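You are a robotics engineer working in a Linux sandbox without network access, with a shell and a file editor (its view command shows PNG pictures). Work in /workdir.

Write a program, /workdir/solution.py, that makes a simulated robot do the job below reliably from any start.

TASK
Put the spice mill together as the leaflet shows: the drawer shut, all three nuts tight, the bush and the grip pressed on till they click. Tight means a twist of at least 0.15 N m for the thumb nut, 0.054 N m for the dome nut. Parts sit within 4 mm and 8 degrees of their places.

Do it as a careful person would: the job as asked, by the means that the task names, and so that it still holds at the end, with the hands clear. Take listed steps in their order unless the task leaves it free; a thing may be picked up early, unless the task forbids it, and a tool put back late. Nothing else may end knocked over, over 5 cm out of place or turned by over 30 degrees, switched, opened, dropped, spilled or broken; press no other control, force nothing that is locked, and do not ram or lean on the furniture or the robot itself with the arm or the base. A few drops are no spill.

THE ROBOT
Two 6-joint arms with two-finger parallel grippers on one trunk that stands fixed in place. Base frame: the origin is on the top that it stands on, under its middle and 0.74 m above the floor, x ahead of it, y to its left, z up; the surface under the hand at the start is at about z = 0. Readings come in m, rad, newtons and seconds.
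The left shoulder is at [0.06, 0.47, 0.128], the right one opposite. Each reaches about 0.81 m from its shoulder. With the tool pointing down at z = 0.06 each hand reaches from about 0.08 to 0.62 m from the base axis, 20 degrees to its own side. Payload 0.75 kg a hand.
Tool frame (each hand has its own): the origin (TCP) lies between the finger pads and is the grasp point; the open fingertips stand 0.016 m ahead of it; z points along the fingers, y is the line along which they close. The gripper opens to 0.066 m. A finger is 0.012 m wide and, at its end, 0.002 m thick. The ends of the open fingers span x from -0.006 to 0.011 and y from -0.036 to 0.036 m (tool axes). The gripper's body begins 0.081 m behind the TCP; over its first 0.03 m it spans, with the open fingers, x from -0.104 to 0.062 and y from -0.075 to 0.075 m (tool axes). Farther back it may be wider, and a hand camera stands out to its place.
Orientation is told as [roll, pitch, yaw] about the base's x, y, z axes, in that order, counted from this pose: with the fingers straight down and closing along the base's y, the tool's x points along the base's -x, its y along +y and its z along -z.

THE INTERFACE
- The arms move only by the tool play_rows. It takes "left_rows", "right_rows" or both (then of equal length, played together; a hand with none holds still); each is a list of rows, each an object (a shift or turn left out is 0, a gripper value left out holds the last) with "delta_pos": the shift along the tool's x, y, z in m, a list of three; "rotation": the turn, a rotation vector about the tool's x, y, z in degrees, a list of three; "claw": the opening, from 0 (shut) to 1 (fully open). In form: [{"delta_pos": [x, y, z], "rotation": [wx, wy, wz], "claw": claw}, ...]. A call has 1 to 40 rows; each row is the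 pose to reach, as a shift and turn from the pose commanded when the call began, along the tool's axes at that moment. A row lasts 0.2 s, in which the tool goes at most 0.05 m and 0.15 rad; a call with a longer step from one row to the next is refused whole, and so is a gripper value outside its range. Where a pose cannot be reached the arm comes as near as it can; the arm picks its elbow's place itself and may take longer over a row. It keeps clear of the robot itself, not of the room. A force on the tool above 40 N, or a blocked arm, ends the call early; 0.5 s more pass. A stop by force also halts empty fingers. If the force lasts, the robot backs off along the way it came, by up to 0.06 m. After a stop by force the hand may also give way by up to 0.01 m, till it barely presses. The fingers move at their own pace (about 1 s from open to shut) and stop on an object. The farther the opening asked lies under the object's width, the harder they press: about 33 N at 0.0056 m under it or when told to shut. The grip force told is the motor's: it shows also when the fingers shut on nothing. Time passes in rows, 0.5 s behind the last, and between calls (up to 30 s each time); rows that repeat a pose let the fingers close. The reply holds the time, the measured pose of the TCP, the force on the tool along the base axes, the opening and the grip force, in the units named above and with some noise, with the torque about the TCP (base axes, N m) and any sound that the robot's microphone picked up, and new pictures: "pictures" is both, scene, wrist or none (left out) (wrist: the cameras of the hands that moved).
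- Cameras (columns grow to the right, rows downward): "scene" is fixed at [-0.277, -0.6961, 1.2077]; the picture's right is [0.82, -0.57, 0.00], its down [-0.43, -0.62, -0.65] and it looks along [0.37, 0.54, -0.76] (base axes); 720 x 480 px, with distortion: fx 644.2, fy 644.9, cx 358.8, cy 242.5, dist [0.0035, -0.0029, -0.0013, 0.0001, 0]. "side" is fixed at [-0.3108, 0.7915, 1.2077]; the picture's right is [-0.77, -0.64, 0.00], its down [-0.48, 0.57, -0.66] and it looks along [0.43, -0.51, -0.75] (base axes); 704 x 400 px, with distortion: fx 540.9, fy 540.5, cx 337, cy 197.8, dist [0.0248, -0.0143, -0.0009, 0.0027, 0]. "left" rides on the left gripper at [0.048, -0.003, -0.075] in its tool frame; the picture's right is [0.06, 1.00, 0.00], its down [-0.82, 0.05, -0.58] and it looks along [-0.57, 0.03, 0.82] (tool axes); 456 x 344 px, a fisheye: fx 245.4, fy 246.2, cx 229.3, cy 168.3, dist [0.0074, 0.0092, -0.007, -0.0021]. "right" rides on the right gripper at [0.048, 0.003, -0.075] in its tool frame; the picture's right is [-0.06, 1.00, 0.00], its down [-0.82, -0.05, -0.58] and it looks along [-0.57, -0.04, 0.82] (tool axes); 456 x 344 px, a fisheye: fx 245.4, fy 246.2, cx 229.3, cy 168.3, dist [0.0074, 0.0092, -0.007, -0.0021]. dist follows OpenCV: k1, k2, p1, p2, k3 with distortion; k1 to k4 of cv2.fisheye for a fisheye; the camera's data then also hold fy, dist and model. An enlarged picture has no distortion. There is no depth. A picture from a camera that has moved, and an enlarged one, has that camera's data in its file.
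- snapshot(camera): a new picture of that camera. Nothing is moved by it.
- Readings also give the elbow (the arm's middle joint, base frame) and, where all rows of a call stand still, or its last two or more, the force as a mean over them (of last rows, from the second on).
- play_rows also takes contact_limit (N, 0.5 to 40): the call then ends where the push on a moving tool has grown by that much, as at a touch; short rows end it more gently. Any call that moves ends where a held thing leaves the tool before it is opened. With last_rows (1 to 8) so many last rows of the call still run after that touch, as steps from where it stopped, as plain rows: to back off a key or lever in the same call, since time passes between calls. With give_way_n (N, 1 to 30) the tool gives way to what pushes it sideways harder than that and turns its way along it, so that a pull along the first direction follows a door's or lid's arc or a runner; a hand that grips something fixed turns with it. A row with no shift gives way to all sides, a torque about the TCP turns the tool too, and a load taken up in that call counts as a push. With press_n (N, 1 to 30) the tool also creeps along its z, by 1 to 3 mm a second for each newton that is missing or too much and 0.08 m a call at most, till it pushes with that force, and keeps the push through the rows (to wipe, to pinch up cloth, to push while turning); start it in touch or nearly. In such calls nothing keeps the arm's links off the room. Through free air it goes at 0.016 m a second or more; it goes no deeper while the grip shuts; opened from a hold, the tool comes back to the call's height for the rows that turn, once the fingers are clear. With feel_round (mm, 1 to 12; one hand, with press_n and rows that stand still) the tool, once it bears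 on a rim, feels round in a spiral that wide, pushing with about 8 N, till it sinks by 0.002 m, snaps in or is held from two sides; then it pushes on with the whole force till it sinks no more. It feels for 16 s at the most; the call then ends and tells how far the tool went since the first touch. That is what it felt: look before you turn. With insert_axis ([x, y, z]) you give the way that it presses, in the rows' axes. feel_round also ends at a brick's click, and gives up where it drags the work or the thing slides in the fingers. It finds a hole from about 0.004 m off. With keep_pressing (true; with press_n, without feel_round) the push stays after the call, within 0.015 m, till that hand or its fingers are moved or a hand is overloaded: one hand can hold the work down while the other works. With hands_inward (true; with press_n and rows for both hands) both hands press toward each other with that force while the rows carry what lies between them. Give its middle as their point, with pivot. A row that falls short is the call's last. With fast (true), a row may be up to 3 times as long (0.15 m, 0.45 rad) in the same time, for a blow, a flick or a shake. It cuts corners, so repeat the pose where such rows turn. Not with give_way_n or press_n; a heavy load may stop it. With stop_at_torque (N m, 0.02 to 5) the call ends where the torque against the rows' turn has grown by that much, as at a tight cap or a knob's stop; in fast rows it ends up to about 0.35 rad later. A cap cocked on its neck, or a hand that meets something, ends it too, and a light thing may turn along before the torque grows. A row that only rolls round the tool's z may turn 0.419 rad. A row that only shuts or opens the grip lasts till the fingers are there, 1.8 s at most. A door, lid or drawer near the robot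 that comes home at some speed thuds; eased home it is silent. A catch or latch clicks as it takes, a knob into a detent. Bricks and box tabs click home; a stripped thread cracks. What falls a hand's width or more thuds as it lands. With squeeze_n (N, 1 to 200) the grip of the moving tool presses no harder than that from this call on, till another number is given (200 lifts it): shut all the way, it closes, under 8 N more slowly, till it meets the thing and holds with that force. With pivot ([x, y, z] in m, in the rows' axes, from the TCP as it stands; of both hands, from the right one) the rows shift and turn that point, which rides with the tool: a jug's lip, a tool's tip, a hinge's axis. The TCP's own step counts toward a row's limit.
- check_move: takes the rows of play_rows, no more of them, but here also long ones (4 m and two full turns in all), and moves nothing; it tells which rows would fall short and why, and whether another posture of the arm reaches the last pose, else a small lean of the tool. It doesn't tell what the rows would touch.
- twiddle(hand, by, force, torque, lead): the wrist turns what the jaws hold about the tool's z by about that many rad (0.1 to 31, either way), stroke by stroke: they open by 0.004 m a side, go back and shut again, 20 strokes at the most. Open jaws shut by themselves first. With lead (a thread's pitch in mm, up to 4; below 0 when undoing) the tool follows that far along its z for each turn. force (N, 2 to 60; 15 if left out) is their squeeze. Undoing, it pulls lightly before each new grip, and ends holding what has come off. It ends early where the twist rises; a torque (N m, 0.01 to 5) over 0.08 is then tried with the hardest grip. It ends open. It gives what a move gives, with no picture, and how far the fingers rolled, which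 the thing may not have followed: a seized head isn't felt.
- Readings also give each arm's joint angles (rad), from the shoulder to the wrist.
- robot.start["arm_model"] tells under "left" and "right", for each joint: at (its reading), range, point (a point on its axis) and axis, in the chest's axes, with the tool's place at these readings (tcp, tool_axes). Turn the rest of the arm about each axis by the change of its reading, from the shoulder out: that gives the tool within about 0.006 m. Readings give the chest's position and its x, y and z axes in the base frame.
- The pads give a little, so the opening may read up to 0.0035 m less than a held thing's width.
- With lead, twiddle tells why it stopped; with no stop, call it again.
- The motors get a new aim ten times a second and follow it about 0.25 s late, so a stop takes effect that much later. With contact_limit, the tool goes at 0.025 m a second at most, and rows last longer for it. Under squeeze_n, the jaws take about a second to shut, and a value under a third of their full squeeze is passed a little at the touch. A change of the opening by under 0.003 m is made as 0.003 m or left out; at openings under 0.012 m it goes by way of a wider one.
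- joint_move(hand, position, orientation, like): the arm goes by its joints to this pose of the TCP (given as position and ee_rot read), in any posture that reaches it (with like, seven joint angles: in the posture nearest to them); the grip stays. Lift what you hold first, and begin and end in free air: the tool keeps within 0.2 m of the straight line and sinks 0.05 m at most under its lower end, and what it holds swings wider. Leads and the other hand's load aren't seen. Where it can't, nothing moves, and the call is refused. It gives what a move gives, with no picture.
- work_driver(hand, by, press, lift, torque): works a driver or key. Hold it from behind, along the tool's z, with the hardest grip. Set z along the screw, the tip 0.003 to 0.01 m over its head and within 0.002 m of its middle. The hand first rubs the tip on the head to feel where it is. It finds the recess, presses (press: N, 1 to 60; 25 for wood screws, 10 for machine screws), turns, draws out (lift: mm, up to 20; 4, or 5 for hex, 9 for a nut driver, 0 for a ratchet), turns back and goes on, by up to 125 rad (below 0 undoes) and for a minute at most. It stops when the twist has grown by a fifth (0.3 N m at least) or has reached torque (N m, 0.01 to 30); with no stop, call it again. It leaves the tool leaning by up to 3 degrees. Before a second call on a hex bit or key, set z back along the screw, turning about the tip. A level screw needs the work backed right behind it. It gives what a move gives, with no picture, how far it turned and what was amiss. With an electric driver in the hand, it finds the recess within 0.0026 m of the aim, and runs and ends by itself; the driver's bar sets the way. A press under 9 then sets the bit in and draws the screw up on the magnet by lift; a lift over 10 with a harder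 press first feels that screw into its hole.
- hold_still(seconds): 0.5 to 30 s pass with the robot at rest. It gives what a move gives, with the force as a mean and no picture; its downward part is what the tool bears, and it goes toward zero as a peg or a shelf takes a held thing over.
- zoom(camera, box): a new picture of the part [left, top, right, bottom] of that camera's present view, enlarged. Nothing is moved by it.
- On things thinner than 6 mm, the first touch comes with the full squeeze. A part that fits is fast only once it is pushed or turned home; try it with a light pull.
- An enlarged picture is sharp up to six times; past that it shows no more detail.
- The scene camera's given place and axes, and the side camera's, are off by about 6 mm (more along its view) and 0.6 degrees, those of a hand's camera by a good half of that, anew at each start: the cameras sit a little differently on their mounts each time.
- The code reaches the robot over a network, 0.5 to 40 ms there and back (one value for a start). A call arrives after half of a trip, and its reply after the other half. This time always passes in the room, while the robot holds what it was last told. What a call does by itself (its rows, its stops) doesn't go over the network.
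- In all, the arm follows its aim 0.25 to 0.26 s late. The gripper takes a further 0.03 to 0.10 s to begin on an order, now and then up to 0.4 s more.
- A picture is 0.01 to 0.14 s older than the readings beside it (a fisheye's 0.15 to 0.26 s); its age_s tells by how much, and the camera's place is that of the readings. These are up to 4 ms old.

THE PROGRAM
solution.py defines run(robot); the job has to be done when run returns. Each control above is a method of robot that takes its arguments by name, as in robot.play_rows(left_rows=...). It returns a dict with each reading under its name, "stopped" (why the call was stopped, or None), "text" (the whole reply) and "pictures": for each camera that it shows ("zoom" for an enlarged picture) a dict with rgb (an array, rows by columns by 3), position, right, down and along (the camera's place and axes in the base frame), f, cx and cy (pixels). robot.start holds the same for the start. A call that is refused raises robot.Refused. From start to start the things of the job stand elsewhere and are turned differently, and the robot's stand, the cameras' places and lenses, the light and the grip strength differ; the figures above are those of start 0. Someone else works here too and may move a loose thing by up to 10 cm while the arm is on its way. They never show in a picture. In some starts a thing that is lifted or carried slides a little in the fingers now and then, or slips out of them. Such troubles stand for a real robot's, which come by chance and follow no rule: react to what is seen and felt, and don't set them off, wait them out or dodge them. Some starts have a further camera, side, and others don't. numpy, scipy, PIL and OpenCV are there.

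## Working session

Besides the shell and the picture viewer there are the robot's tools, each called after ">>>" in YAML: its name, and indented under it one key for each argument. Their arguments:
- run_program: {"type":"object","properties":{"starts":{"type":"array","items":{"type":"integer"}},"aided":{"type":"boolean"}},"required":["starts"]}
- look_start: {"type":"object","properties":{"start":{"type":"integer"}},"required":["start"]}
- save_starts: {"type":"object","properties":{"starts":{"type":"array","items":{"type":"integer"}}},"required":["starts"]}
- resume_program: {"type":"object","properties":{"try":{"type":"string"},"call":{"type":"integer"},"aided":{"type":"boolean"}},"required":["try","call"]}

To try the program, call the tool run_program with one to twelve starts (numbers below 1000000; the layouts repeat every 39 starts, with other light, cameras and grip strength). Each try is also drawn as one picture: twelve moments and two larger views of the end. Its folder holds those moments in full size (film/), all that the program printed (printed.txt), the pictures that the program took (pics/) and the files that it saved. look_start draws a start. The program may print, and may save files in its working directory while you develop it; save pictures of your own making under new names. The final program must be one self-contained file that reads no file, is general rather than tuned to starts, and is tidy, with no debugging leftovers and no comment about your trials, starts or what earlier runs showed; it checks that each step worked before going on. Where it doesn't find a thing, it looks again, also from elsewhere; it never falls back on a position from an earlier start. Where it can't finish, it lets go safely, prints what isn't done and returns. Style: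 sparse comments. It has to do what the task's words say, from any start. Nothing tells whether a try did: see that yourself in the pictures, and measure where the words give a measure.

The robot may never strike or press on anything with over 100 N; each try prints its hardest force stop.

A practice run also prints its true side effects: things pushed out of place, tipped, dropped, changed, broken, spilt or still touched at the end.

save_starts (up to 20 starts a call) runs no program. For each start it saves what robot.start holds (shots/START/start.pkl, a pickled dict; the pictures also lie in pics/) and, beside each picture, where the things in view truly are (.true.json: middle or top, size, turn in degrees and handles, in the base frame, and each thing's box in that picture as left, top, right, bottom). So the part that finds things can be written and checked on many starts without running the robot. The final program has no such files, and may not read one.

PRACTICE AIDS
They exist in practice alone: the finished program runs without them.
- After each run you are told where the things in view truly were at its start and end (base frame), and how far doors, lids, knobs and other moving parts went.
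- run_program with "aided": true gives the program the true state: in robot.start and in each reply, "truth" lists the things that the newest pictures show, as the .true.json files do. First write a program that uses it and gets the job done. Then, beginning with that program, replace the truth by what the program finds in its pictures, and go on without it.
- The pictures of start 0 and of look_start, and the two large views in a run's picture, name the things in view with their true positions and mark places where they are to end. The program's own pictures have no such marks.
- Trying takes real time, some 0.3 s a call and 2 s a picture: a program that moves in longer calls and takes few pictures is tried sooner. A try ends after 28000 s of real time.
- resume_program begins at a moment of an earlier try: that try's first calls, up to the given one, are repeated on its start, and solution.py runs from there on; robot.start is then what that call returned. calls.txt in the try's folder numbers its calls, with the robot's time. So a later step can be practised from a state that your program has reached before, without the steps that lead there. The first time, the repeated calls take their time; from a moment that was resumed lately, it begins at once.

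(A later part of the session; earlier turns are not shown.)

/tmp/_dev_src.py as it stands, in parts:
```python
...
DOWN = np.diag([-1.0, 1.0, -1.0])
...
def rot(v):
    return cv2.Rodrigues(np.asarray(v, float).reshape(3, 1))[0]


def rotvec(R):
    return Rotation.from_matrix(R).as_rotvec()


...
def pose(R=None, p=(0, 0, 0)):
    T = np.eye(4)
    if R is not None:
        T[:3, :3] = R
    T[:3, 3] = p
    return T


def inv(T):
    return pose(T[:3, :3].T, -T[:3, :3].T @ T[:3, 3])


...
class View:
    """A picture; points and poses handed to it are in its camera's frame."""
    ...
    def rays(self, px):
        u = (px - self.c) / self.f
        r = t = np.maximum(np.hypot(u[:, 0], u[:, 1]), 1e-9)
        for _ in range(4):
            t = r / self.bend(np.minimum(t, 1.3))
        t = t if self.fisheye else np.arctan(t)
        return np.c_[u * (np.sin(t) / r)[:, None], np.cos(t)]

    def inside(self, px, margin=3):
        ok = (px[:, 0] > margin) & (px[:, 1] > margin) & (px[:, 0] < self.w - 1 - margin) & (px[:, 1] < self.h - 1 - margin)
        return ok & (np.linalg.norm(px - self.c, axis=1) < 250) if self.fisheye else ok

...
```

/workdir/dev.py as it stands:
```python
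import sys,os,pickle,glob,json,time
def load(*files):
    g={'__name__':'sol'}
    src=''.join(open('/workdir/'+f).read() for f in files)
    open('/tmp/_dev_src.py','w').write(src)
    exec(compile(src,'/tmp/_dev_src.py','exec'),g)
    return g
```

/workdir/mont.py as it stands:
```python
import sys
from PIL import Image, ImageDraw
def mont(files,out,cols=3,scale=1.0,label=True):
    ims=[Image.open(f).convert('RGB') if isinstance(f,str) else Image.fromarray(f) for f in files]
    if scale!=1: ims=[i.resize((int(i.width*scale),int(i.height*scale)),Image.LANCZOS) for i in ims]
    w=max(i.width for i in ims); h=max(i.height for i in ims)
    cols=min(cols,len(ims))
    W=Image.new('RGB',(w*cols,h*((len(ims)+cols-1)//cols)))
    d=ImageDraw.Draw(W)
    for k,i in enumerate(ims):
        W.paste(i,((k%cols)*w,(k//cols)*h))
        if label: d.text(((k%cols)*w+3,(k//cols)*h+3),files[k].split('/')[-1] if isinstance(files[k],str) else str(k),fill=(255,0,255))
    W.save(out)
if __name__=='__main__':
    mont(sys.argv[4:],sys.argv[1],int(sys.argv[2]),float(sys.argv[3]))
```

View /workdir/v/a.png

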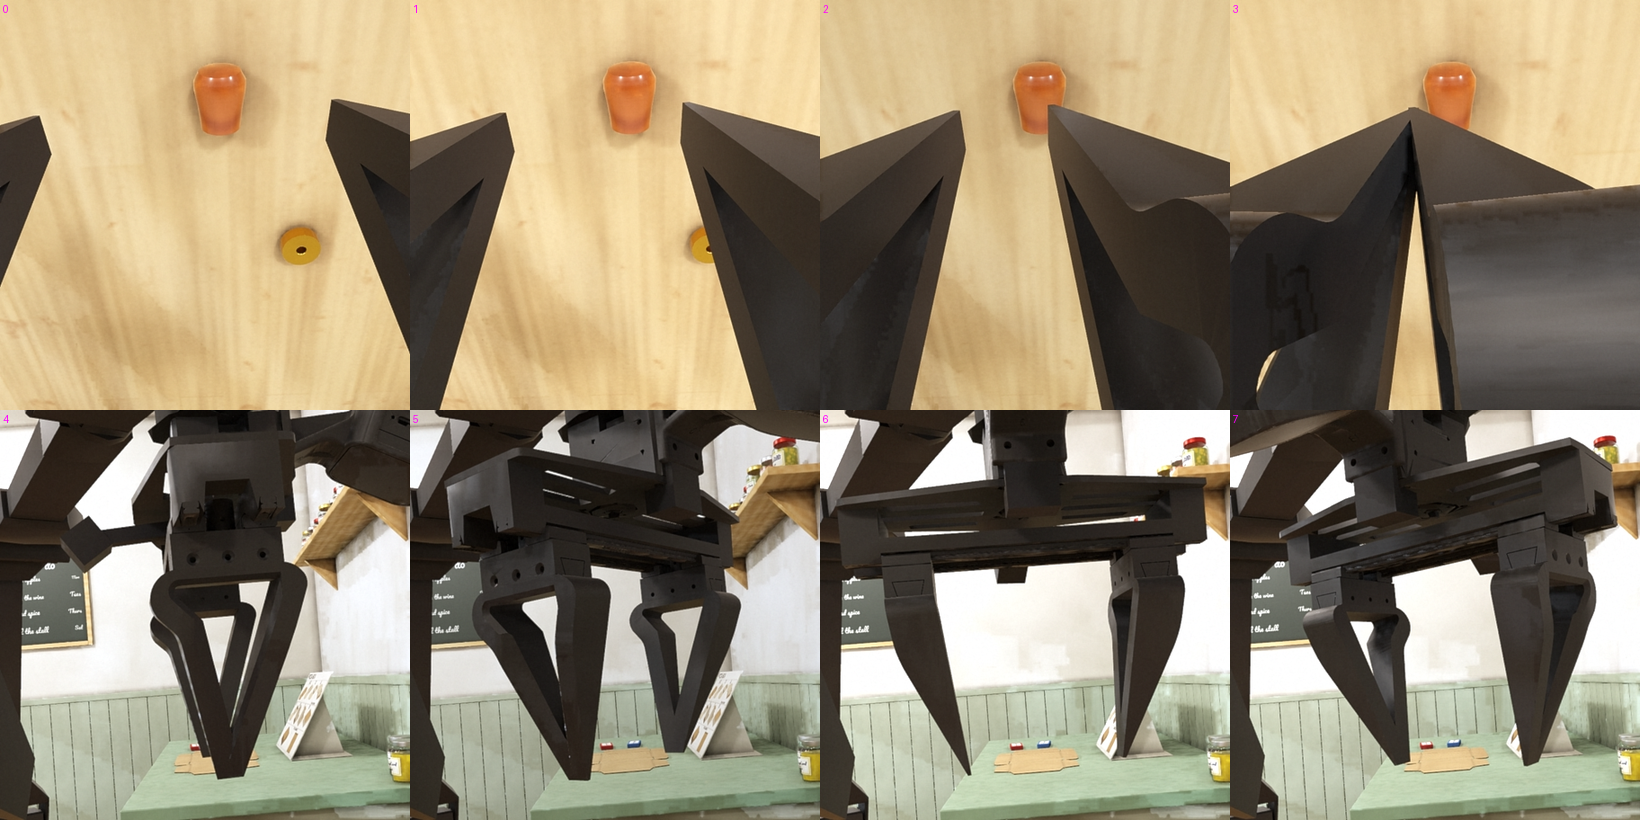

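View /workdir/v/b.png

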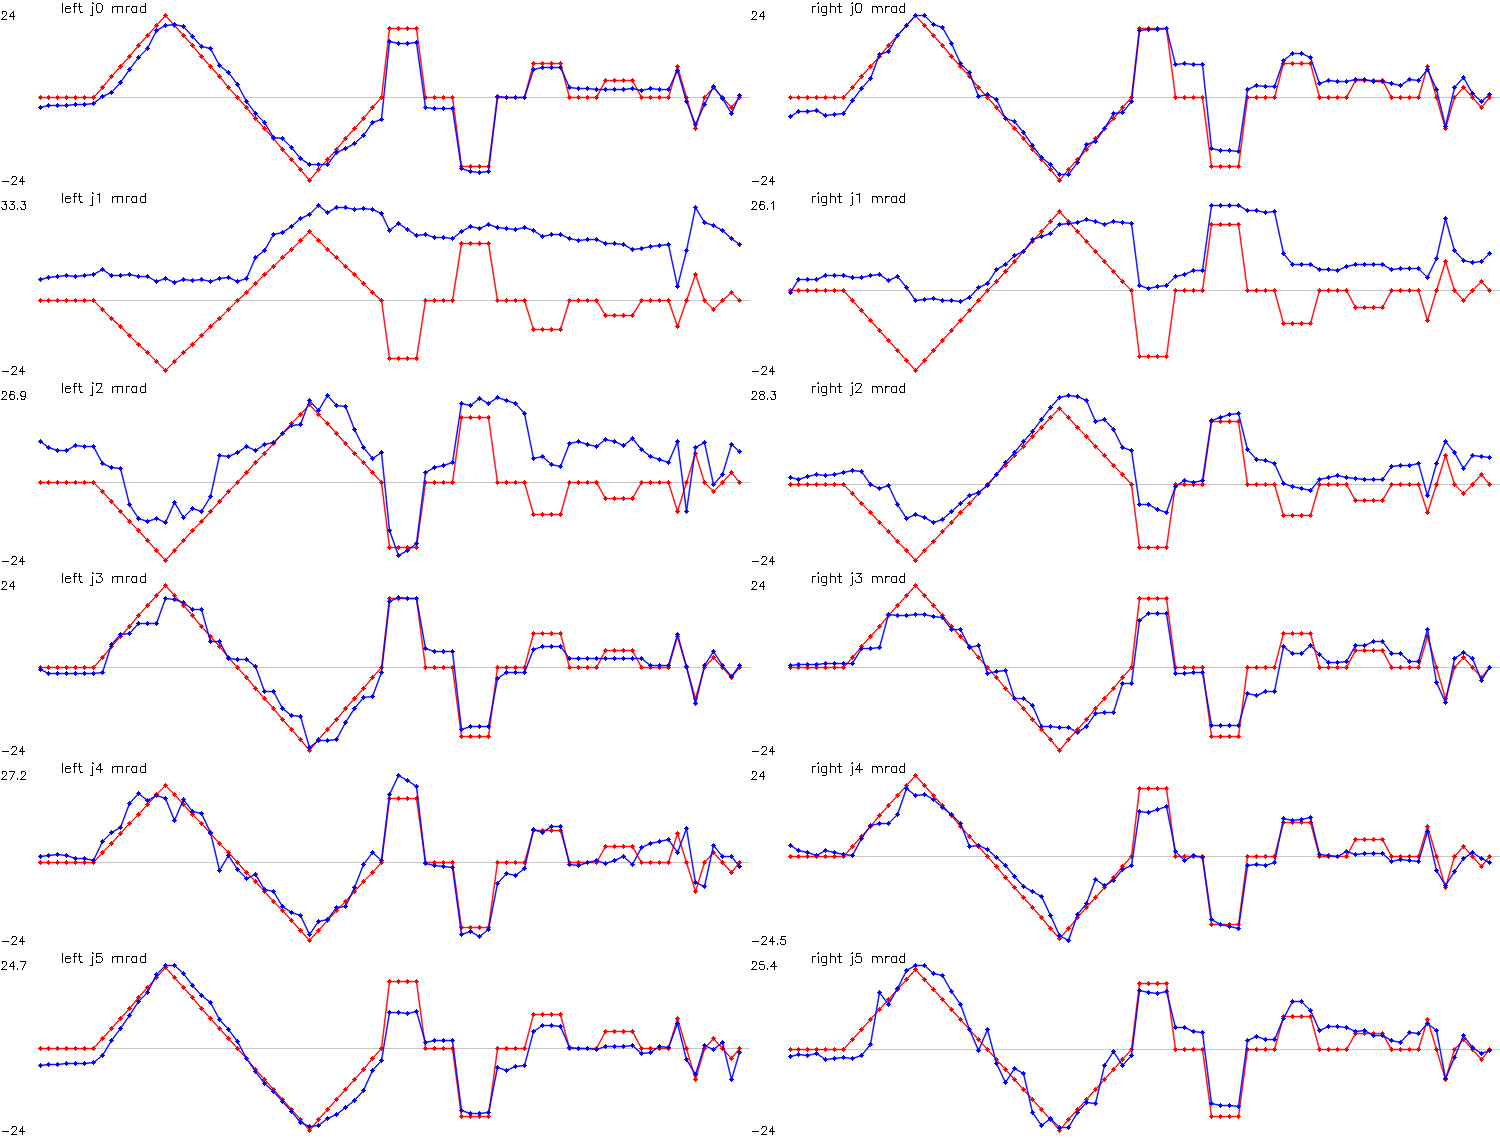

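```bash
cd /workdir; ls -la --time-style=full-iso runs/009_start0 | grep -E "log|solu"; cat > t4.py <<'EOF'
from t1 import *
MOUNT={'left':pose(rot(np.radians([-28.07,-26.48,83.6])),[0.0477,-0.003,-0.075]),'right':pose(rot(np.radians([-26.86,-28.58,90.16])),[0.0477,0.003,-0.0755])}
if __name__=='__main__':
  Ms={'left':[],'right':[]}
  for s in range(40):
    d=pickle.load(open(f'shots/{s}/start.pkl','rb'))
    for side in ('left','right'):
        T=pose(Rotation.from_euler('xyz', d[side + '_ee_rot']).as_matrix() @ DOWN, d[side + '_position'])
        M=inv(T)@View(d['pictures'][side]).told
        Ms[side].append(np.r_[M[:3,3]*1000,np.degrees(rotvec(M[:3,:3]))])
  for k in Ms: print(k,np.mean(Ms[k],0).round(2),np.std(Ms[k],0).round(2))
  for st in (0,39):
    L=pickle.load(open(f'runs/009_start{st}/log.pkl','rb'))
    for l in L:
        if l['tag']=='fzoom':
            v=View(l['pic']); m=(v.rgb.max(2)<135).astype(np.uint8)
            cs,_=cv2.findContours(m,cv2.RETR_EXTERNAL,cv2.CHAIN_APPROX_NONE)
            M=inv(l['T'])@v.told
            for c in cs:
                if cv2.contourArea(c)>1500 and l['opening']>0.01:
                    p=cv2.approxPolyDP(c,1.5,True)[:,0].astype(float)
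                    p=p[v.inside(p,1)]
                    r=v.rays(p)@M[:3,:3].T
                    X=M[:3,3]+r*((0.016-M[2,3])/r[:,2])[:,None]
                    print(st,l['side'],l['opening'],[tuple(int(a) for a in q) for q in p],(X[:,:2]*1000).round(1).tolist())
  mont([l['pic']['rgb'] for l in L if l['tag']=='fsnap'][4:],'v/a.png',4,0.9)
EOF
python3 t4.py
```

```text
-rw-r--r--  1 agent agent 13229703 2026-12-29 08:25:40.105525052 +0000 log.pkl
-rw-r--r--  1 agent agent     8634 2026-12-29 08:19:12.830241494 +0000 solution.py
left [ 47.91  -2.95 -74.75 -28.09 -26.46  83.63] [0.51 0.48 0.13 0.06 0.08 0.07]
right [ 47.92   2.81 -75.68 -26.87 -28.54  90.21] [0.42 0.29 0.29 0.06 0.08 0.06]
0 left 0.0659 [(36, 438), (35, 429), (32, 428), (28, 418), (27, 407), (22, 403), (25, 400), (15, 387), (17, 372), (13, 358)] [[-120.5, -66.0], [-114.2, -65.1], [-113.5, -66.1], [-106.9, -66.3], [-99.9, -65.3], [-97.5, -66.5], [-95.6, -65.1], [-88.2, -67.0], [-79.8, -64.6], [-72.6, -64.3]]
0 left 0.0659 [(362, 144), (351, 184), (395, 328), (387, 341), (383, 343), (383, 347), (374, 355), (375, 357), (368, 365), (368, 368), (363, 371), (365, 363), (362, 360), (374, 338), (372, 333), (376, 333), (376, 327), (360, 344), (359, 336), (365, 323), (365, 317), (368, 316), (366, 312), (364, 313), (360, 321), (354, 325), (352, 320), (355, 311), (354, 306), (346, 321), (339, 324), (335, 332), (330, 332), (332, 333), (324, 344), (324, 328), (331, 310), (329, 306), (333, 304), (335, 298), (324, 301), (323, 320), (319, 326), (317, 342), (315, 343), (315, 345), (318, 342), (323, 345), (320, 372), (322, 377), (319, 383), (323, 376), (330, 380), (330, 389), (334, 393), (333, 399), (338, 402), (339, 408), (343, 411), (341, 416), (348, 422), (343, 426), (346, 430), (341, 432), (343, 434), (332, 443),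 (329, 440), (333, 432), (328, 438), (322, 439), (319, 448), (313, 447), (315, 436), (318, 432), (316, 432), (306, 450), (425, 449), (415, 450), (414, 430), (408, 431), (406, 429), (408, 426), (405, 424), (384, 424), (378, 421), (382, 413), (380, 414), (379, 412), (383, 410), (383, 406), (387, 405), (388, 402), (386, 400), (389, 397), (390, 400), (396, 390), (394, 385), (406, 384), (398, 382), (399, 376), (403, 372), (401, 368), (403, 365), (408, 368), (407, 372), (411, 374), (370, 145)] [[7.6, 29.9], [-2.7, 29.8], [-51.5, 54.2], [-57.5, 53.4], [-58.5, 52.4], [-60.4, 52.9], [-64.4, 51.1], [-65.3, 51.6], [-69.5, 50.4], [-71.0, 50.8], [-72.7, 49.5], [-68.5, 49.2], [-67.1, 47.8], [-56.4, 49.0], [-54.1, 47.8], [-54.1, 49.0], [-51.4, 48.4], [-59.4, 45.3], [-55.7, 44.2], [-49.9, 44.6], [-47.3, 44.0], [-46.8, 44.8], [-45.2, 43.8], [-45.7, 43.3], [-49.1, 42.9], [-50.9, 41.5], [-48.8, 40.4], [-45.0, 40.5], [-43.0, 39.7], [-49.3, 38.7], [-50.8, 36.9], [-54.3, 36.4], [-54.4, 34.9], [-54.8, 35.6], [-60.0, 34.1], [-52.8, 32.7], [-45.0, 33.3], [-43.4, 32.4], [-42.5, 33.4], [-40.1, 33.5], [-41.5, 30.6], [-49.3, 31.8], [-52.0, 31.1], [-59.2, 31.8], [-59.7, 31.2], [-60.7, 31.4], [-59.2, 32.1], [-60.5, 33.9], [-74.0, 35.4], [-76.6, 36.6], [-79.9, 36.2], [-76.1, 36.8], [-78.1, 39.6], [-83.1, 40.5], [-85.3, 42.4], [-88.8, 42.7], [-90.5, 44.9], [-94.1, 46.0], [-95.8, 47.8], [-99.0, 47.7], [-102.8, 51.1], [-105.5, 49.9], [-108.1, 51.6], [-109.6, 50.0], [-110.9, 51.0], [-117.6, 48.1], [-115.5, 46.5], [-109.8, 47.0], [-114.1, 45.9], [-114.9, 43.7], [-121.5, 43.7], [-120.9, 41.3], [-112.9, 40.6], [-110.1, 41.3], [-110.2, 40.5], [-123.3, 38.9], [-119.9, 85.7], [-120.8, 82.0], [-106.7, 77.2], [-107.5, 75.1], [-106.2, 73.9], [-104.1, 74.1], [-102.8, 72.6], [-103.3, 64.8], [-101.5, 62.0], [-96.3, 62.2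], [-96.9, 61.6], [-95.7, 60.9], [-94.4, 62.0], [-91.9, 61.4], [-91.3, 62.6], [-89.4, 62.5], [-88.3, 61.5], [-86.5, 62.0], [-88.2, 62.9], [-82.3, 63.3], [-79.6, 61.8], [-78.8, 65.8], [-77.8, 62.7], [-74.6, 62.1], [-72.4, 62.8], [-70.4, 61.6], [-68.8, 61.8], [-70.2, 63.9], [-72.3, 64.2], [-73.3, 65.8], [7.5, 31.8]]
0 left 0.0659 [(86, 31), (74, 30), (65, 33), (52, 45), (49, 52), (47, 70), (33, 91), (23, 115), (12, 125), (5, 136), (66, 171), (63, 148), (68, 145), (67, 143), (72, 138), (71, 134), (73, 129), (75, 129), (75, 124), (82, 108), (86, 105), (92, 93), (103, 84), (105, 79), (105, 63), (102, 58), (101, 47), (92, 34)] [[27.8, -28.8], [27.8, -31.1], [27.2, -32.9], [24.8, -35.8], [23.4, -36.6], [19.9, -37.6], [15.4, -41.3], [10.0, -44.4], [7.5, -47.3], [4.8, -49.4], [-3.2, -37.2], [2.7, -37.0], [3.5, -35.8], [4.0, -35.9], [5.2, -34.6], [6.2, -34.7], [7.4, -34.1], [7.4, -33.7], [8.6, -33.5], [12.3, -31.6], [13.0, -30.6], [15.7, -29.1], [17.7, -26.6], [18.8, -26.1], [22.0, -25.7], [22.9, -26.3], [25.0, -26.2], [27.3, -27.7]]
0 left 0.0659 [(428, 7), (426, 6), (428, 3), (341, 13), (324, 28), (322, 35), (318, 36), (311, 44), (303, 47), (296, 59), (276, 67), (269, 76), (250, 87), (215, 114), (209, 124), (211, 130), (221, 132), (227, 129), (234, 129), (250, 121), (266, 117), (319, 87), (337, 81), (366, 65), (401, 67), (408, 65), (413, 59), (414, 61), (420, 59), (417, 56), (421, 43), (435, 37), (438, 33), (437, 27), (452, 16), (452, 13)] [[35.8, 35.7], [36.0, 35.3], [36.5, 35.5], [33.9, 19.6], [31.0, 16.9], [29.8, 16.8], [29.5, 16.0], [28.0, 14.9], [27.4, 13.4], [25.0, 12.4], [23.2, 8.6], [21.3, 7.4], [18.9, 3.7], [12.6, -3.2], [10.3, -4.4], [8.9, -4.0], [8.6, -1.7], [9.4, -0.5], [9.5, 1.1], [11.5, 4.4], [12.6, 7.8], [19.7, 18.0], [21.2, 21.5], [24.7, 26.6], [24.7, 33.8], [25.2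, 35.1], [26.4, 35.7], [26.0, 36.1], [26.5, 37.1], [27.0, 36.4], [29.5, 36.4], [30.7, 38.8], [31.5, 39.1], [32.5, 38.5], [34.6, 40.7], [35.1, 40.5]]
0 left 0.04 [(303, 142), (296, 181), (333, 348), (331, 359), (333, 356), (337, 365), (346, 406), (345, 414), (346, 412), (348, 415), (353, 438), (350, 445), (342, 447), (341, 443), (452, 367), (311, 142)] [[7.7, 16.5], [-2.3, 16.5], [-61.3, 37.1], [-66.6, 37.6], [-65.1, 37.9], [-69.5, 40.1], [-92.1, 48.0], [-97.1, 48.7], [-95.8, 48.8], [-97.7, 49.9], [-112.9, 55.2], [-118.0, 55.2], [-119.6, 52.4], [-116.7, 51.4], [-68.4, 77.9], [7.8, 18.3]]
0 left 0.04 [(84, 33), (70, 34), (56, 45), (53, 51), (53, 65), (50, 74), (34, 100), (26, 119), (10, 132), (3, 161), (34, 450), (37, 435), (123, 173), (120, 135), (118, 131), (70, 143), (67, 142), (91, 94), (103, 86), (107, 77), (105, 59), (100, 46), (91, 36)] [[27.8, -29.3], [27.4, -32.0], [25.2, -35.0], [24.1, -35.8], [21.3, -36.2], [19.5, -37.1], [13.8, -41.4], [9.5, -43.9], [6.3, -48.0], [-1.0, -51.2], [-128.6, -68.3], [-117.5, -65.1], [-2.5, -24.1], [7.0, -24.0], [7.9, -24.4], [4.4, -35.3], [4.6, -35.9], [15.8, -29.3], [17.7, -26.7], [19.6, -25.7], [23.1, -25.7], [25.5, -26.5], [27.3, -28.0]]
0 left 0.04 [(431, 9), (421, 10), (414, 14), (412, 13), (421, 5), (406, 7), (404, 6), (358, 4), (345, 14), (344, 20), (340, 23), (344, 26), (332, 33), (328, 41), (322, 42), (306, 54), (302, 60), (275, 74), (268, 81), (237, 101), (215, 118), (211, 125), (214, 126), (215, 123), (225, 118), (227, 122), (215, 131), (223, 132), (235, 129), (266, 117), (292, 102), (309, 95), (320, 86), (344, 78), (355, 70), (369, 64), (374, 66), (380, 66), (386, 62), (392, 66), (398, 64), (417, 49), (420, 44), (428, 43), (438, 37), (438, 25), (442, 24), (447, 17), (447, 8), (450, 6)] [[35.9, 36.2], [35.6, 34.4], [34.8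, 33.3], [35.0, 32.9], [36.4, 34.1], [35.9, 31.4], [36.1, 31.0], [35.9, 22.3], [34.1, 20.3], [33.0, 20.3], [32.4, 19.7], [32.0, 20.5], [30.6, 18.5], [29.1, 18.0], [28.8, 16.9], [26.4, 14.1], [25.2, 13.5], [22.2, 8.5], [20.7, 7.2], [16.1, 1.2], [12.1, -3.3], [10.5, -4.1], [10.3, -3.4], [11.0, -3.2], [12.2, -1.1], [11.4, -0.7], [9.1, -3.2], [9.0, -1.4], [9.9, 1.2], [13.0, 7.7], [16.6, 12.8], [18.3, 16.1], [20.3, 18.0], [22.2, 22.6], [23.9, 24.5], [25.3, 27.1], [24.9, 28.2], [25.0, 29.4], [25.8, 30.4], [25.1, 31.8], [25.6, 32.9], [28.6, 35.8], [29.6, 36.1], [29.9, 37.6], [31.1, 39.2], [33.2, 38.5], [33.4, 39.2], [34.7, 39.7], [36.2, 39.2], [36.6, 39.6]]
0 left 0.02 [(258, 139), (254, 168), (254, 186), (266, 140)] [[7.8, 6.4], [0.6, 6.2], [-4.2, 6.7], [7.7, 8.2]]
0 left 0.02 [(80, 33), (69, 35), (57, 44), (53, 52), (52, 70), (39, 96), (35, 100), (26, 121), (16, 127), (4, 168), (167, 175), (165, 134), (157, 134), (68, 165), (64, 164), (62, 153), (65, 142), (90, 95), (103, 85), (106, 78), (105, 62), (101, 49), (92, 38)] [[27.7, -30.0], [27.3, -32.2], [25.4, -34.8], [23.9, -35.8], [20.3, -36.6], [14.8, -40.2], [13.9, -41.2], [9.1, -44.0], [7.6, -46.4], [-2.7, -51.3], [-2.4, -13.9], [7.8, -14.1], [7.7, -15.9], [-1.1, -36.5], [-0.9, -37.4], [1.9, -37.4], [4.6, -36.3], [15.6, -29.5], [17.9, -26.6], [19.4, -25.9], [22.6, -25.7], [25.0, -26.3], [27.0, -27.8]]
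0 left 0.02 [(430, 10), (420, 11), (409, 17), (408, 15), (419, 6), (403, 10), (401, 9), (359, 4), (353, 11), (346, 15), (346, 17), (350, 14), (353, 16), (351, 23), (337, 33), (332, 40), (325, 45), (322, 44), (305, 56), (298, 64), (293, 65), (282, 73), (276, 74), (268, 82), (223, 113), (212, 125), (221, 119), (226, 119), (227, 123), (215, 131), (237, 128), (265, 117), (294, 100), (308, 95), (319, 86), (338, 80), (355, 69), (370, 63), (378, 65), (390, 58), (391, 63), (394, 63), (398, 56), (402, 58), (405, 54), (415, 49), (416, 45), (429, 43), (437, 39), (439, 35), (437, 19), (443, 17), (443, 15), (439, 11), (437, 12), (436, 9), (446, 2), (452, 2), (452, 5)] [[35.7, 36.0], [35.4, 34.2], [34.3, 32.5], [34.6, 32.2], [36.2, 33.8], [35.4, 31.0], [35.5, 30.6], [35.9, 22.5], [34.7, 21.6], [33.9, 20.5], [33.6, 20.6], [34.1, 21.2], [33.8, 21.8], [32.6, 21.7], [30.6, 19.4], [29.3, 18.7], [28.3, 17.5], [28.5, 16.9], [26.0, 14.0], [24.4, 12.8], [24.2, 11.8], [22.5, 9.8], [22.2, 8.7], [20.5, 7.2], [13.4, -1.6], [10.5, -3.9], [12.0, -2.0], [12.1, -0.9], [11.2, -0.6], [9.2, -3.2], [10.1, 1.6], [13.0, 7.4], [17.1, 13.1], [18.3, 15.9], [20.3, 17.8], [21.7, 21.5], [24.1, 24.5], [25.5, 27.2], [25.2, 28.9], [26.7, 30.9], [25.7, 31.4], [25.7, 32.0], [27.1, 32.4], [26.8, 33.3], [27.6, 33.7], [28.6, 35.4], [29.4, 35.3], [29.9, 37.8], [30.7, 39.1], [31.4, 39.2], [34.2, 37.9], [34.6, 38.9], [35.0, 38.8], [35.6, 37.8], [35.4, 37.5], [35.9, 37.1], [37.2, 38.6], [37.2, 39.7], [36.7, 39.9]]
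0 right 0.0659 [(43, 129), (32, 130), (56, 173)] [[11.7, -39.5], [11.6, -42.0], [0.8, -39.7]]
0 right 0.0659 [(369, 111), (362, 156), (380, 111)] [[11.5, 31.5], [0.8, 31.3], [11.4, 33.9]]
0 right 0.04 [(106, 126), (91, 128), (115, 170)] [[11.6, -25.9], [11.4, -29.3], [0.8, -26.1]]
0 right 0.04 [(304, 114), (301, 160), (333, 271), (329, 277), (334, 279), (337, 284), (314, 115), (307, 117)] [[11.7, 17.4], [0.7, 17.2], [-33.9, 27.3], [-36.1, 26.4], [-36.9, 27.8], [-38.8, 28.8], [11.4, 19.6], [11.0, 18.1]]
0 right 0.02 [(154, 123), (147, 123), (161, 169)] [[11.6, -15.3], [11.7, -16.8], [0.3, -15.4]]
0 right 0.02 [(254, 117), (254, 162), (260, 116)] [[11.6, 6.6], [0.8, 6.4], [11.8, 7.9]]
39 left 0.0659 [(413, 450), (414, 445), (406, 444), (410, 439), (405, 441), (397, 437), (395, 433), (399, 431), (399, 427), (388, 437), (381, 437), (380, 435), (375, 438), (373, 433), (376, 429), (370, 428), (372, 423), (354, 429), (352, 427), (357, 422), (355, 415), (354, 419), (349, 417), (353, 420), (353, 423), (345, 426), (343, 431), (338, 432), (337, 427), (340, 427), (338, 426), (341, 425), (340, 422), (353, 410), (350, 408), (354, 402), (355, 407), (358, 406), (356, 405), (363, 398), (361, 396), (366, 394), (366, 391), (369, 389), (365, 388), (368, 387), (369, 383), (365, 388), (364, 386), (357, 389), (358, 391), (348, 404), (351, 405), (346, 408), (338, 420), (337, 426), (328, 432), (330, 431), (331, 434), (326, 435), (325, 439), (322, 436), (325, 433), (324, 428), (328, 427), (327, 420), (330, 418), (334, 402), (337, 402), (336, 405), (339, 398), (336, 397), (337, 400), (333, 402), (331, 406), (333, 407), (326, 412), (327, 414), (323, 417), (325, 418), (324, 420), (317, 422), (316, 419), (319, 417), (316, 415), (318, 418), (313, 420), (311, 418), (312, 420), (308, 422), (308, 425), (302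, 427), (304, 420), (306, 420), (300, 420), (300, 416), (305, 411), (303, 409), (310, 399), (312, 404), (311, 394), (315, 393), (316, 390), (318, 391), (319, 389), (317, 388), (322, 386), (321, 383), (329, 373), (334, 359), (338, 357), (338, 350), (343, 345), (340, 342), (344, 340), (342, 338), (345, 336), (346, 328), (343, 332), (344, 334), (337, 340), (339, 342), (333, 346), (335, 348), (328, 355), (326, 360), (328, 363), (325, 365), (326, 369), (324, 368), (320, 372), (323, 376), (319, 375), (317, 379), (314, 379), (316, 381), (313, 383), (314, 386), (311, 386), (310, 393), (304, 396), (306, 397), (305, 399), (301, 398), (301, 404), (297, 404), (300, 405), (292, 412), (290, 411), (290, 406), (298, 394), (294, 391), (299, 389), (299, 384), (303, 381), (302, 377), (306, 373), (306, 370), (303, 368), (308, 366), (311, 357), (316, 351), (318, 342), (312, 347), (305, 363), (307, 366), (300, 369), (302, 370), (291, 393), (292, 398), (288, 399), (288, 401), (292, 402), (286, 406), (286, 409), (280, 415), (278, 413), (281, 411), (283, 406), (281, 403), (284, 401), (280, 401), (277, 411), (270, 421), (270, 433), (267, 433), (261, 450), (266, 449), (267, 446), (269, 448), (275, 451), (277, 452), (289, 450), (292, 452), (299, 450), (303, 444), (306, 449)] [[-119.5, 81.3], [-115.8, 80.6], [-115.3, 77.2], [-111.7, 77.7], [-113.2, 76.2], [-110.5, 72.3], [-107.8, 70.8], [-106.4, 71.9], [-103.7, 71.1], [-110.8, 68.9], [-110.9, 66.2], [-109.5, 65.5], [-111.7, 64.1], [-108.3, 62.4], [-105.5, 62.9], [-105.0, 60.5], [-101.7, 60.4], [-106.0, 54.6], [-104.7, 53.6], [-101.3, 54.7], [-96.9, 52.9], [-99.5, 53.1], [-98.3, 51.0], [-100.1, 52.9], [-102.1, 53.4], [-104.2, 50.8], [-107.6, 50.8], [-108.4, 49.1], [-105.1, 48.0], [-105.0, 49.1], [-104.4, 48.2], [-103.6, 49.2], [-101.7, 48.4], [-93.8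, 51.5], [-92.6, 50.1], [-89.0, 50.7], [-91.9, 51.8], [-91.3, 52.7], [-90.7, 51.8], [-86.4, 53.3], [-85.3, 52.3], [-84.0, 53.8], [-82.3, 53.4], [-81.1, 54.1], [-80.7, 52.6], [-80.0, 53.5], [-77.8, 53.3], [-80.7, 52.6], [-79.6, 52.0], [-81.4, 50.0], [-82.5, 50.6], [-90.3, 48.9], [-90.8, 50.1], [-92.7, 48.7], [-100.4, 47.4], [-104.4, 47.9], [-108.6, 45.3], [-107.9, 45.9], [-109.9, 46.7], [-110.8, 45.0], [-113.6, 45.1], [-111.5, 43.6], [-109.4, 44.3], [-106.0, 43.3], [-105.3, 44.6], [-100.7, 43.4], [-99.3, 44.2], [-89.4, 43.7], [-89.3, 44.7], [-91.1, 44.7], [-86.9, 44.9], [-86.4, 43.8], [-88.1, 44.5], [-89.4, 43.3], [-91.8, 43.1], [-92.4, 43.9], [-95.6, 42.0], [-96.9, 42.6], [-98.8, 41.6], [-99.4, 42.4], [-100.7, 42.3], [-102.2, 40.0], [-100.3, 39.2], [-98.9, 40.1], [-97.7, 38.8], [-99.6, 39.8], [-101.0, 38.3], [-99.7, 37.3], [-101.0, 37.9], [-102.4, 36.6], [-104.4, 37.0], [-105.8, 35.0], [-101.2, 35.0], [-101.1, 35.7], [-101.3, 33.5], [-98.7, 33.1], [-95.5, 34.4], [-94.3, 33.5], [-88.1, 34.9], [-91.0, 36.1], [-85.2, 34.8], [-84.5, 36.1], [-82.8, 36.1], [-83.3, 36.9], [-82.2, 37.0], [-81.6, 36.2], [-80.4, 37.7], [-78.8, 37.1], [-73.3, 38.7], [-66.0, 38.9], [-64.9, 40.0], [-61.6, 39.3], [-59.1, 40.3], [-57.8, 39.1], [-56.8, 40.2], [-55.9, 39.3], [-54.9, 40.1], [-51.3, 39.6], [-53.2, 39.1], [-54.0, 39.6], [-56.9, 38.0], [-57.8, 38.8], [-59.8, 37.3], [-60.7, 38.1], [-64.2, 36.6], [-66.7, 36.4], [-68.1, 37.4], [-69.2, 36.6], [-71.2, 37.3], [-70.8, 36.6], [-72.9, 35.6], [-75.0, 37.0], [-74.5, 35.6], [-76.7, 35.3], [-76.7, 34.3], [-77.8, 35.2], [-78.9, 34.4], [-80.6, 35.0], [-80.6, 34.0], [-84.6, 34.3], [-86.5, 32.5], [-87.0, 33.3], [-88.2, 33.2], [-87.7, 31.7], [-91.3, 32.3], [-91.3, 30.8], [-91.9, 32.0], [-96.4, 29.8], [-95.8, 29.0], [-92.7, 28.6], [-85.4, 30.3], [-83.8, 28.6],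 [-82.6, 30.2], [-79.8, 29.7], [-78.0, 30.8], [-75.9, 30.1], [-73.7, 31.1], [-72.1, 30.9], [-71.2, 29.7], [-70.0, 31.2], [-65.5, 31.4], [-62.5, 32.4], [-58.2, 32.3], [-60.6, 30.8], [-68.6, 29.9], [-70.1, 30.8], [-71.7, 28.8], [-72.2, 29.6], [-85.0, 27.8], [-87.9, 28.6], [-88.5, 27.2], [-89.7, 27.4], [-90.2, 28.9], [-92.8, 27.1], [-94.6, 27.4], [-98.5, 25.7], [-97.3, 24.9], [-96.0, 25.8], [-92.8, 26.1], [-91.1, 25.1], [-89.8, 26.0], [-89.9, 24.6], [-96.0, 24.3], [-102.6, 22.6], [-110.6, 23.5], [-110.7, 22.4], [-123.1, 21.4], [-122.2, 23.3], [-120.0, 23.5], [-121.4, 24.4], [-123.5, 27.1], [-124.2, 27.9], [-122.4, 32.5], [-123.8, 33.9], [-122.2, 36.4], [-117.7, 37.3], [-121.3, 39.0]]
39 left 0.0659 [(365, 150), (355, 191), (371, 150)] [[7.1, 31.1], [-3.7, 31.3], [7.1, 32.4]]
39 left 0.0659 [(89, 34), (73, 36), (58, 48), (52, 68), (53, 71), (32, 106), (27, 120), (23, 125), (16, 127), (17, 129), (5, 145), (37, 448), (38, 445), (32, 429), (29, 429), (31, 426), (22, 410), (24, 405), (16, 390), (17, 387), (15, 386), (11, 370), (14, 367), (10, 365), (9, 356), (3, 349), (3, 346), (75, 174), (70, 138), (73, 138), (78, 125), (81, 123), (93, 98), (106, 88), (109, 81), (110, 71), (106, 52), (99, 41)] [[28.0, -28.1], [27.5, -31.2], [25.0, -34.5], [21.1, -36.3], [20.5, -36.2], [12.8, -41.8], [9.6, -43.5], [8.4, -44.6], [7.9, -46.2], [7.4, -46.1], [3.4, -49.5], [-126.7, -66.3], [-124.5, -65.5], [-113.1, -65.7], [-113.2, -66.8], [-111.1, -65.7], [-100.8, -66.9], [-97.7, -65.6], [-88.9, -66.5], [-87.1, -65.8], [-86.6, -66.4], [-77.9, -65.8], [-76.2, -64.5], [-75.3, -65.6], [-70.7, -64.9], [-67.4, -66.0], [-65.9, -65.7], [-3.1, -34.9], [6.0, -34.8], [6.0, -34.2], [9.1, -32.6], [9.6, -31.9], [15.4, -28.7], [17.7, -25.8], [19.1, -25.0], [21.2, -24.7], [24.9, -25.1], [26.8, -26.3]]
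39 left 0.0659 [(433, 8), (428, 14), (426, 13), (428, 10), (427, 6), (425, 9), (420, 6), (429, 4), (420, 2), (409, 8), (407, 7), (345, 17), (342, 23), (332, 30), (333, 33), (330, 35), (330, 41), (325, 40), (324, 44), (311, 51), (306, 57), (305, 55), (289, 68), (283, 68), (278, 71), (270, 80), (241, 99), (215, 121), (212, 127), (213, 132), (222, 135), (266, 120), (292, 105), (308, 99), (325, 87), (336, 85), (370, 67), (375, 70), (385, 68), (389, 70), (404, 69), (404, 65), (409, 64), (407, 61), (413, 59), (423, 47), (427, 47), (437, 41), (437, 31), (448, 25), (451, 21), (450, 19)] [[36.5, 36.8], [35.5, 36.2], [35.6, 35.7], [36.1, 36.0], [36.8, 35.5], [36.3, 35.3], [36.7, 34.2], [37.2, 35.8], [37.4, 34.0], [36.3, 32.3], [36.4, 31.9], [34.0, 20.6], [32.9, 20.3], [31.6, 18.6], [31.1, 18.9], [30.7, 18.4], [29.6, 18.7], [29.7, 17.6], [29.0, 17.6], [27.5, 15.3], [26.3, 14.5], [26.7, 14.2], [24.0, 11.4], [23.9, 10.2], [23.2, 9.3], [21.3, 7.9], [17.0, 2.3], [11.9, -3.0], [10.4, -3.5], [9.3, -3.3], [8.7, -1.3], [12.8, 8.0], [16.4, 13.1], [17.9, 16.3], [20.6, 19.4], [21.2, 21.6], [25.2, 27.7], [24.6, 28.8], [25.1, 30.7], [24.8, 31.7], [25.2, 34.6], [26.0, 34.4], [26.2, 35.3], [26.8, 34.8], [27.2, 35.9], [29.6, 37.1], [29.6, 37.9], [30.8, 39.5], [32.6, 38.9], [33.8, 40.6], [34.5, 40.9], [34.9, 40.6]]
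39 left 0.0399 [(308, 147), (301, 188), (356, 437), (353, 443), (346, 446), (341, 442), (451, 368), (314, 147)] [[6.9, 18.3], [-3.7, 18.4], [-111.8, 56.7], [-116.1, 56.6], [-118.4, 54.3], [-115.7, 51.8], [-68.6, 78.3], [7.0, 19.7]]
39 left 0.0399 [(85, 34), (73, 37), (60, 49), (59, 65), (50, 86), (40, 101), (31, 121), (24, 127), (21, 127), (9, 140), (6, 147), (6, 155), (10, 168), (131, 177), (127, 136), (120, 136), (72, 151), (67, 150), (69, 142), (93, 96), (107, 84), (110, 77), (110, 66), (105, 48), (97, 39)] [[28.0, -28.7], [27.3, -31.1], [24.9, -34.0], [21.8, -34.7], [17.4, -37.2], [14.1, -39.8], [9.5, -42.6], [8.0, -44.4], [7.9, -45.0], [4.7, -48.3], [2.9, -49.4], [0.9, -49.8], [-2.4, -49.7], [-3.1, -21.9], [7.2, -22.1], [7.1, -23.6], [2.8, -34.7], [3.0, -35.8], [5.0, -35.1], [15.8, -28.6], [18.5, -25.4], [20.0, -24.6], [22.2, -24.4], [25.6, -25.1], [27.2, -26.5]]
39 left 0.0399 [(447, 4), (440, 6), (432, 13), (422, 14), (406, 22), (419, 2), (399, 18), (397, 17), (358, 22), (355, 23), (356, 26), (344, 38), (286, 73), (281, 73), (272, 82), (256, 91), (225, 114), (215, 125), (222, 124), (229, 119), (230, 124), (223, 131), (234, 129), (234, 125), (240, 127), (256, 121), (258, 118), (268, 117), (295, 100), (312, 94), (321, 85), (334, 81), (337, 78), (344, 78), (348, 74), (353, 73), (358, 67), (366, 66), (375, 61), (383, 61), (385, 57), (393, 53), (402, 55), (409, 50), (412, 51), (415, 48), (419, 48), (418, 46), (431, 45), (439, 41), (441, 36), (439, 22), (436, 17)] [[37.3, 39.4], [36.9, 38.2], [35.6, 37.1], [35.3, 35.3], [33.8, 32.7], [37.3, 34.1], [34.4, 31.2], [34.5, 30.7], [33.2, 23.6], [33.0, 23.0], [32.5, 23.3], [30.2, 21.5], [22.9, 11.2], [22.8, 10.1], [20.9, 8.5], [18.9, 5.4], [13.5, -0.7], [10.9, -2.8], [11.2, -1.3], [12.4, 0.2], [11.3, 0.5], [9.6, -0.9], [10.2,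 1.4], [11.1, 1.4], [10.8, 2.7], [12.3, 6.1], [13.0, 6.4], [13.4, 8.6], [17.4, 13.8], [18.9, 17.2], [20.9, 18.7], [21.9, 21.2], [22.5, 21.7], [22.6, 23.1], [23.5, 23.8], [23.7, 24.8], [24.9, 25.5], [25.2, 27.1], [26.3, 28.6], [26.4, 30.2], [27.2, 30.4], [28.0, 31.8], [27.8, 33.7], [28.8, 34.8], [28.6, 35.4], [29.2, 35.9], [29.3, 36.7], [29.6, 36.3], [30.0, 38.8], [30.8, 40.1], [31.7, 40.2], [34.2, 39.0], [35.0, 38.1]]
39 left 0.0199 [(263, 145), (259, 188), (277, 148)] [[6.9, 8.1], [-4.3, 8.3], [6.3, 11.3]]
39 left 0.0199 [(88, 36), (77, 36), (61, 48), (58, 57), (59, 68), (57, 74), (34, 114), (34, 118), (8, 142), (6, 147), (9, 168), (5, 179), (174, 179), (173, 139), (165, 139), (71, 174), (65, 174), (68, 143), (83, 116), (87, 104), (98, 91), (104, 88), (110, 75), (105, 50), (98, 41)] [[27.7, -28.3], [27.6, -30.4], [25.2, -33.8], [23.4, -34.7], [21.2, -34.8], [20.0, -35.4], [11.2, -41.7], [10.3, -41.9], [4.2, -48.7], [3.0, -49.5], [-2.3, -50.0], [-5.3, -51.6], [-3.0, -11.9], [7.1, -12.0], [7.0, -13.8], [-3.1, -35.9], [-3.2, -37.3], [4.8, -35.4], [11.3, -31.3], [14.1, -30.1], [17.0, -27.5], [17.7, -26.2], [20.4, -24.7], [25.3, -25.2], [26.9, -26.4]]
39 left 0.0199 [(442, 7), (435, 10), (434, 13), (422, 15), (401, 26), (403, 22), (420, 9), (424, 2), (419, 3), (396, 20), (356, 28), (349, 36), (342, 39), (335, 46), (334, 50), (327, 49), (302, 66), (276, 78), (270, 85), (264, 87), (220, 119), (215, 127), (229, 120), (231, 122), (230, 125), (220, 132), (234, 129), (240, 123), (241, 126), (246, 122), (249, 123), (250, 121), (257, 120), (255, 117), (257, 115), (254, 115), (252, 118), (248, 109), (230, 118), (228, 116), (246, 105), (251, 98), (372, 30), (376, 30), (381, 37), (381, 41), (375, 46), (382, 44), (383, 47), (327, 81), (333, 80), (333, 77), (347, 76), (357, 67), (376, 60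), (382, 60), (393, 52), (400, 53), (404, 52), (407, 48), (430, 46), (438, 42), (440, 39), (439, 26), (434, 13)] [[36.8, 38.6], [36.2, 37.4], [35.7, 37.4], [35.2, 35.3], [33.1, 31.9], [33.8, 32.0], [36.2, 34.6], [37.4, 34.9], [37.2, 34.1], [34.1, 30.6], [32.2, 23.3], [30.7, 22.3], [30.1, 21.1], [28.7, 20.0], [28.0, 19.9], [28.1, 18.5], [24.5, 14.1], [21.8, 9.2], [20.3, 8.1], [19.9, 6.9], [12.4, -1.8], [10.5, -2.8], [12.3, 0.1], [11.9, 0.6], [11.2, 0.4], [9.4, -1.7], [10.3, 1.3], [11.7, 2.6], [11.1, 2.8], [12.1, 3.8], [11.9, 4.5], [12.3, 4.7], [12.6, 6.2], [13.3, 5.7], [13.8, 6.1], [13.7, 5.4], [13.0, 5.1], [15.0, 4.0], [12.8, 0.3], [13.2, -0.1], [15.8, 3.5], [17.4, 4.4], [32.1, 26.5], [32.1, 27.3], [30.9, 28.5], [30.2, 28.7], [29.2, 27.8], [29.6, 29.1], [29.1, 29.4], [21.9, 19.7], [22.1, 20.9], [22.7, 20.8], [23.1, 23.6], [25.0, 25.2], [26.6, 28.7], [26.7, 29.9], [28.3, 31.7], [28.2, 33.1], [28.4, 33.8], [29.2, 34.2], [29.8, 38.6], [30.7, 39.9], [31.2, 40.1], [33.5, 39.1], [35.7, 37.4]]
39 right 0.0659 [(81, 154), (75, 154), (91, 196), (91, 189)] [[5.7, -32.7], [5.8, -34.1], [-5.6, -33.1], [-3.6, -32.6]]
39 right 0.0659 [(384, 137), (377, 179), (392, 137)] [[5.8, 36.0], [-5.0, 35.9], [5.7, 37.8]]
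39 right 0.0399 [(139, 151), (126, 154), (147, 190)] [[5.6, -19.4], [5.0, -22.5], [-4.8, -19.2]]
39 right 0.0399 [(323, 141), (320, 172), (321, 186), (330, 140)] [[5.5, 22.4], [-2.3, 22.2], [-6.2, 22.7], [5.7, 23.9]]
39 right 0.0199 [(185, 149), (171, 152), (3, 418), (13, 408), (32, 399), (35, 400), (19, 430), (189, 193)] [[5.5, -8.8], [5.0, -12.1], [-98.1, -88.1], [-92.1, -82.3], [-87.1, -73.7], [-87.7, -72.9], [-106.3, -84.9], [-6.1, -9.2]]
39 right 0.0199 [(276, 143), (277, 189), (283, 142)] [[5.7, 11.8], [-6.3, 12.1], [5.9, 13.4]]
```

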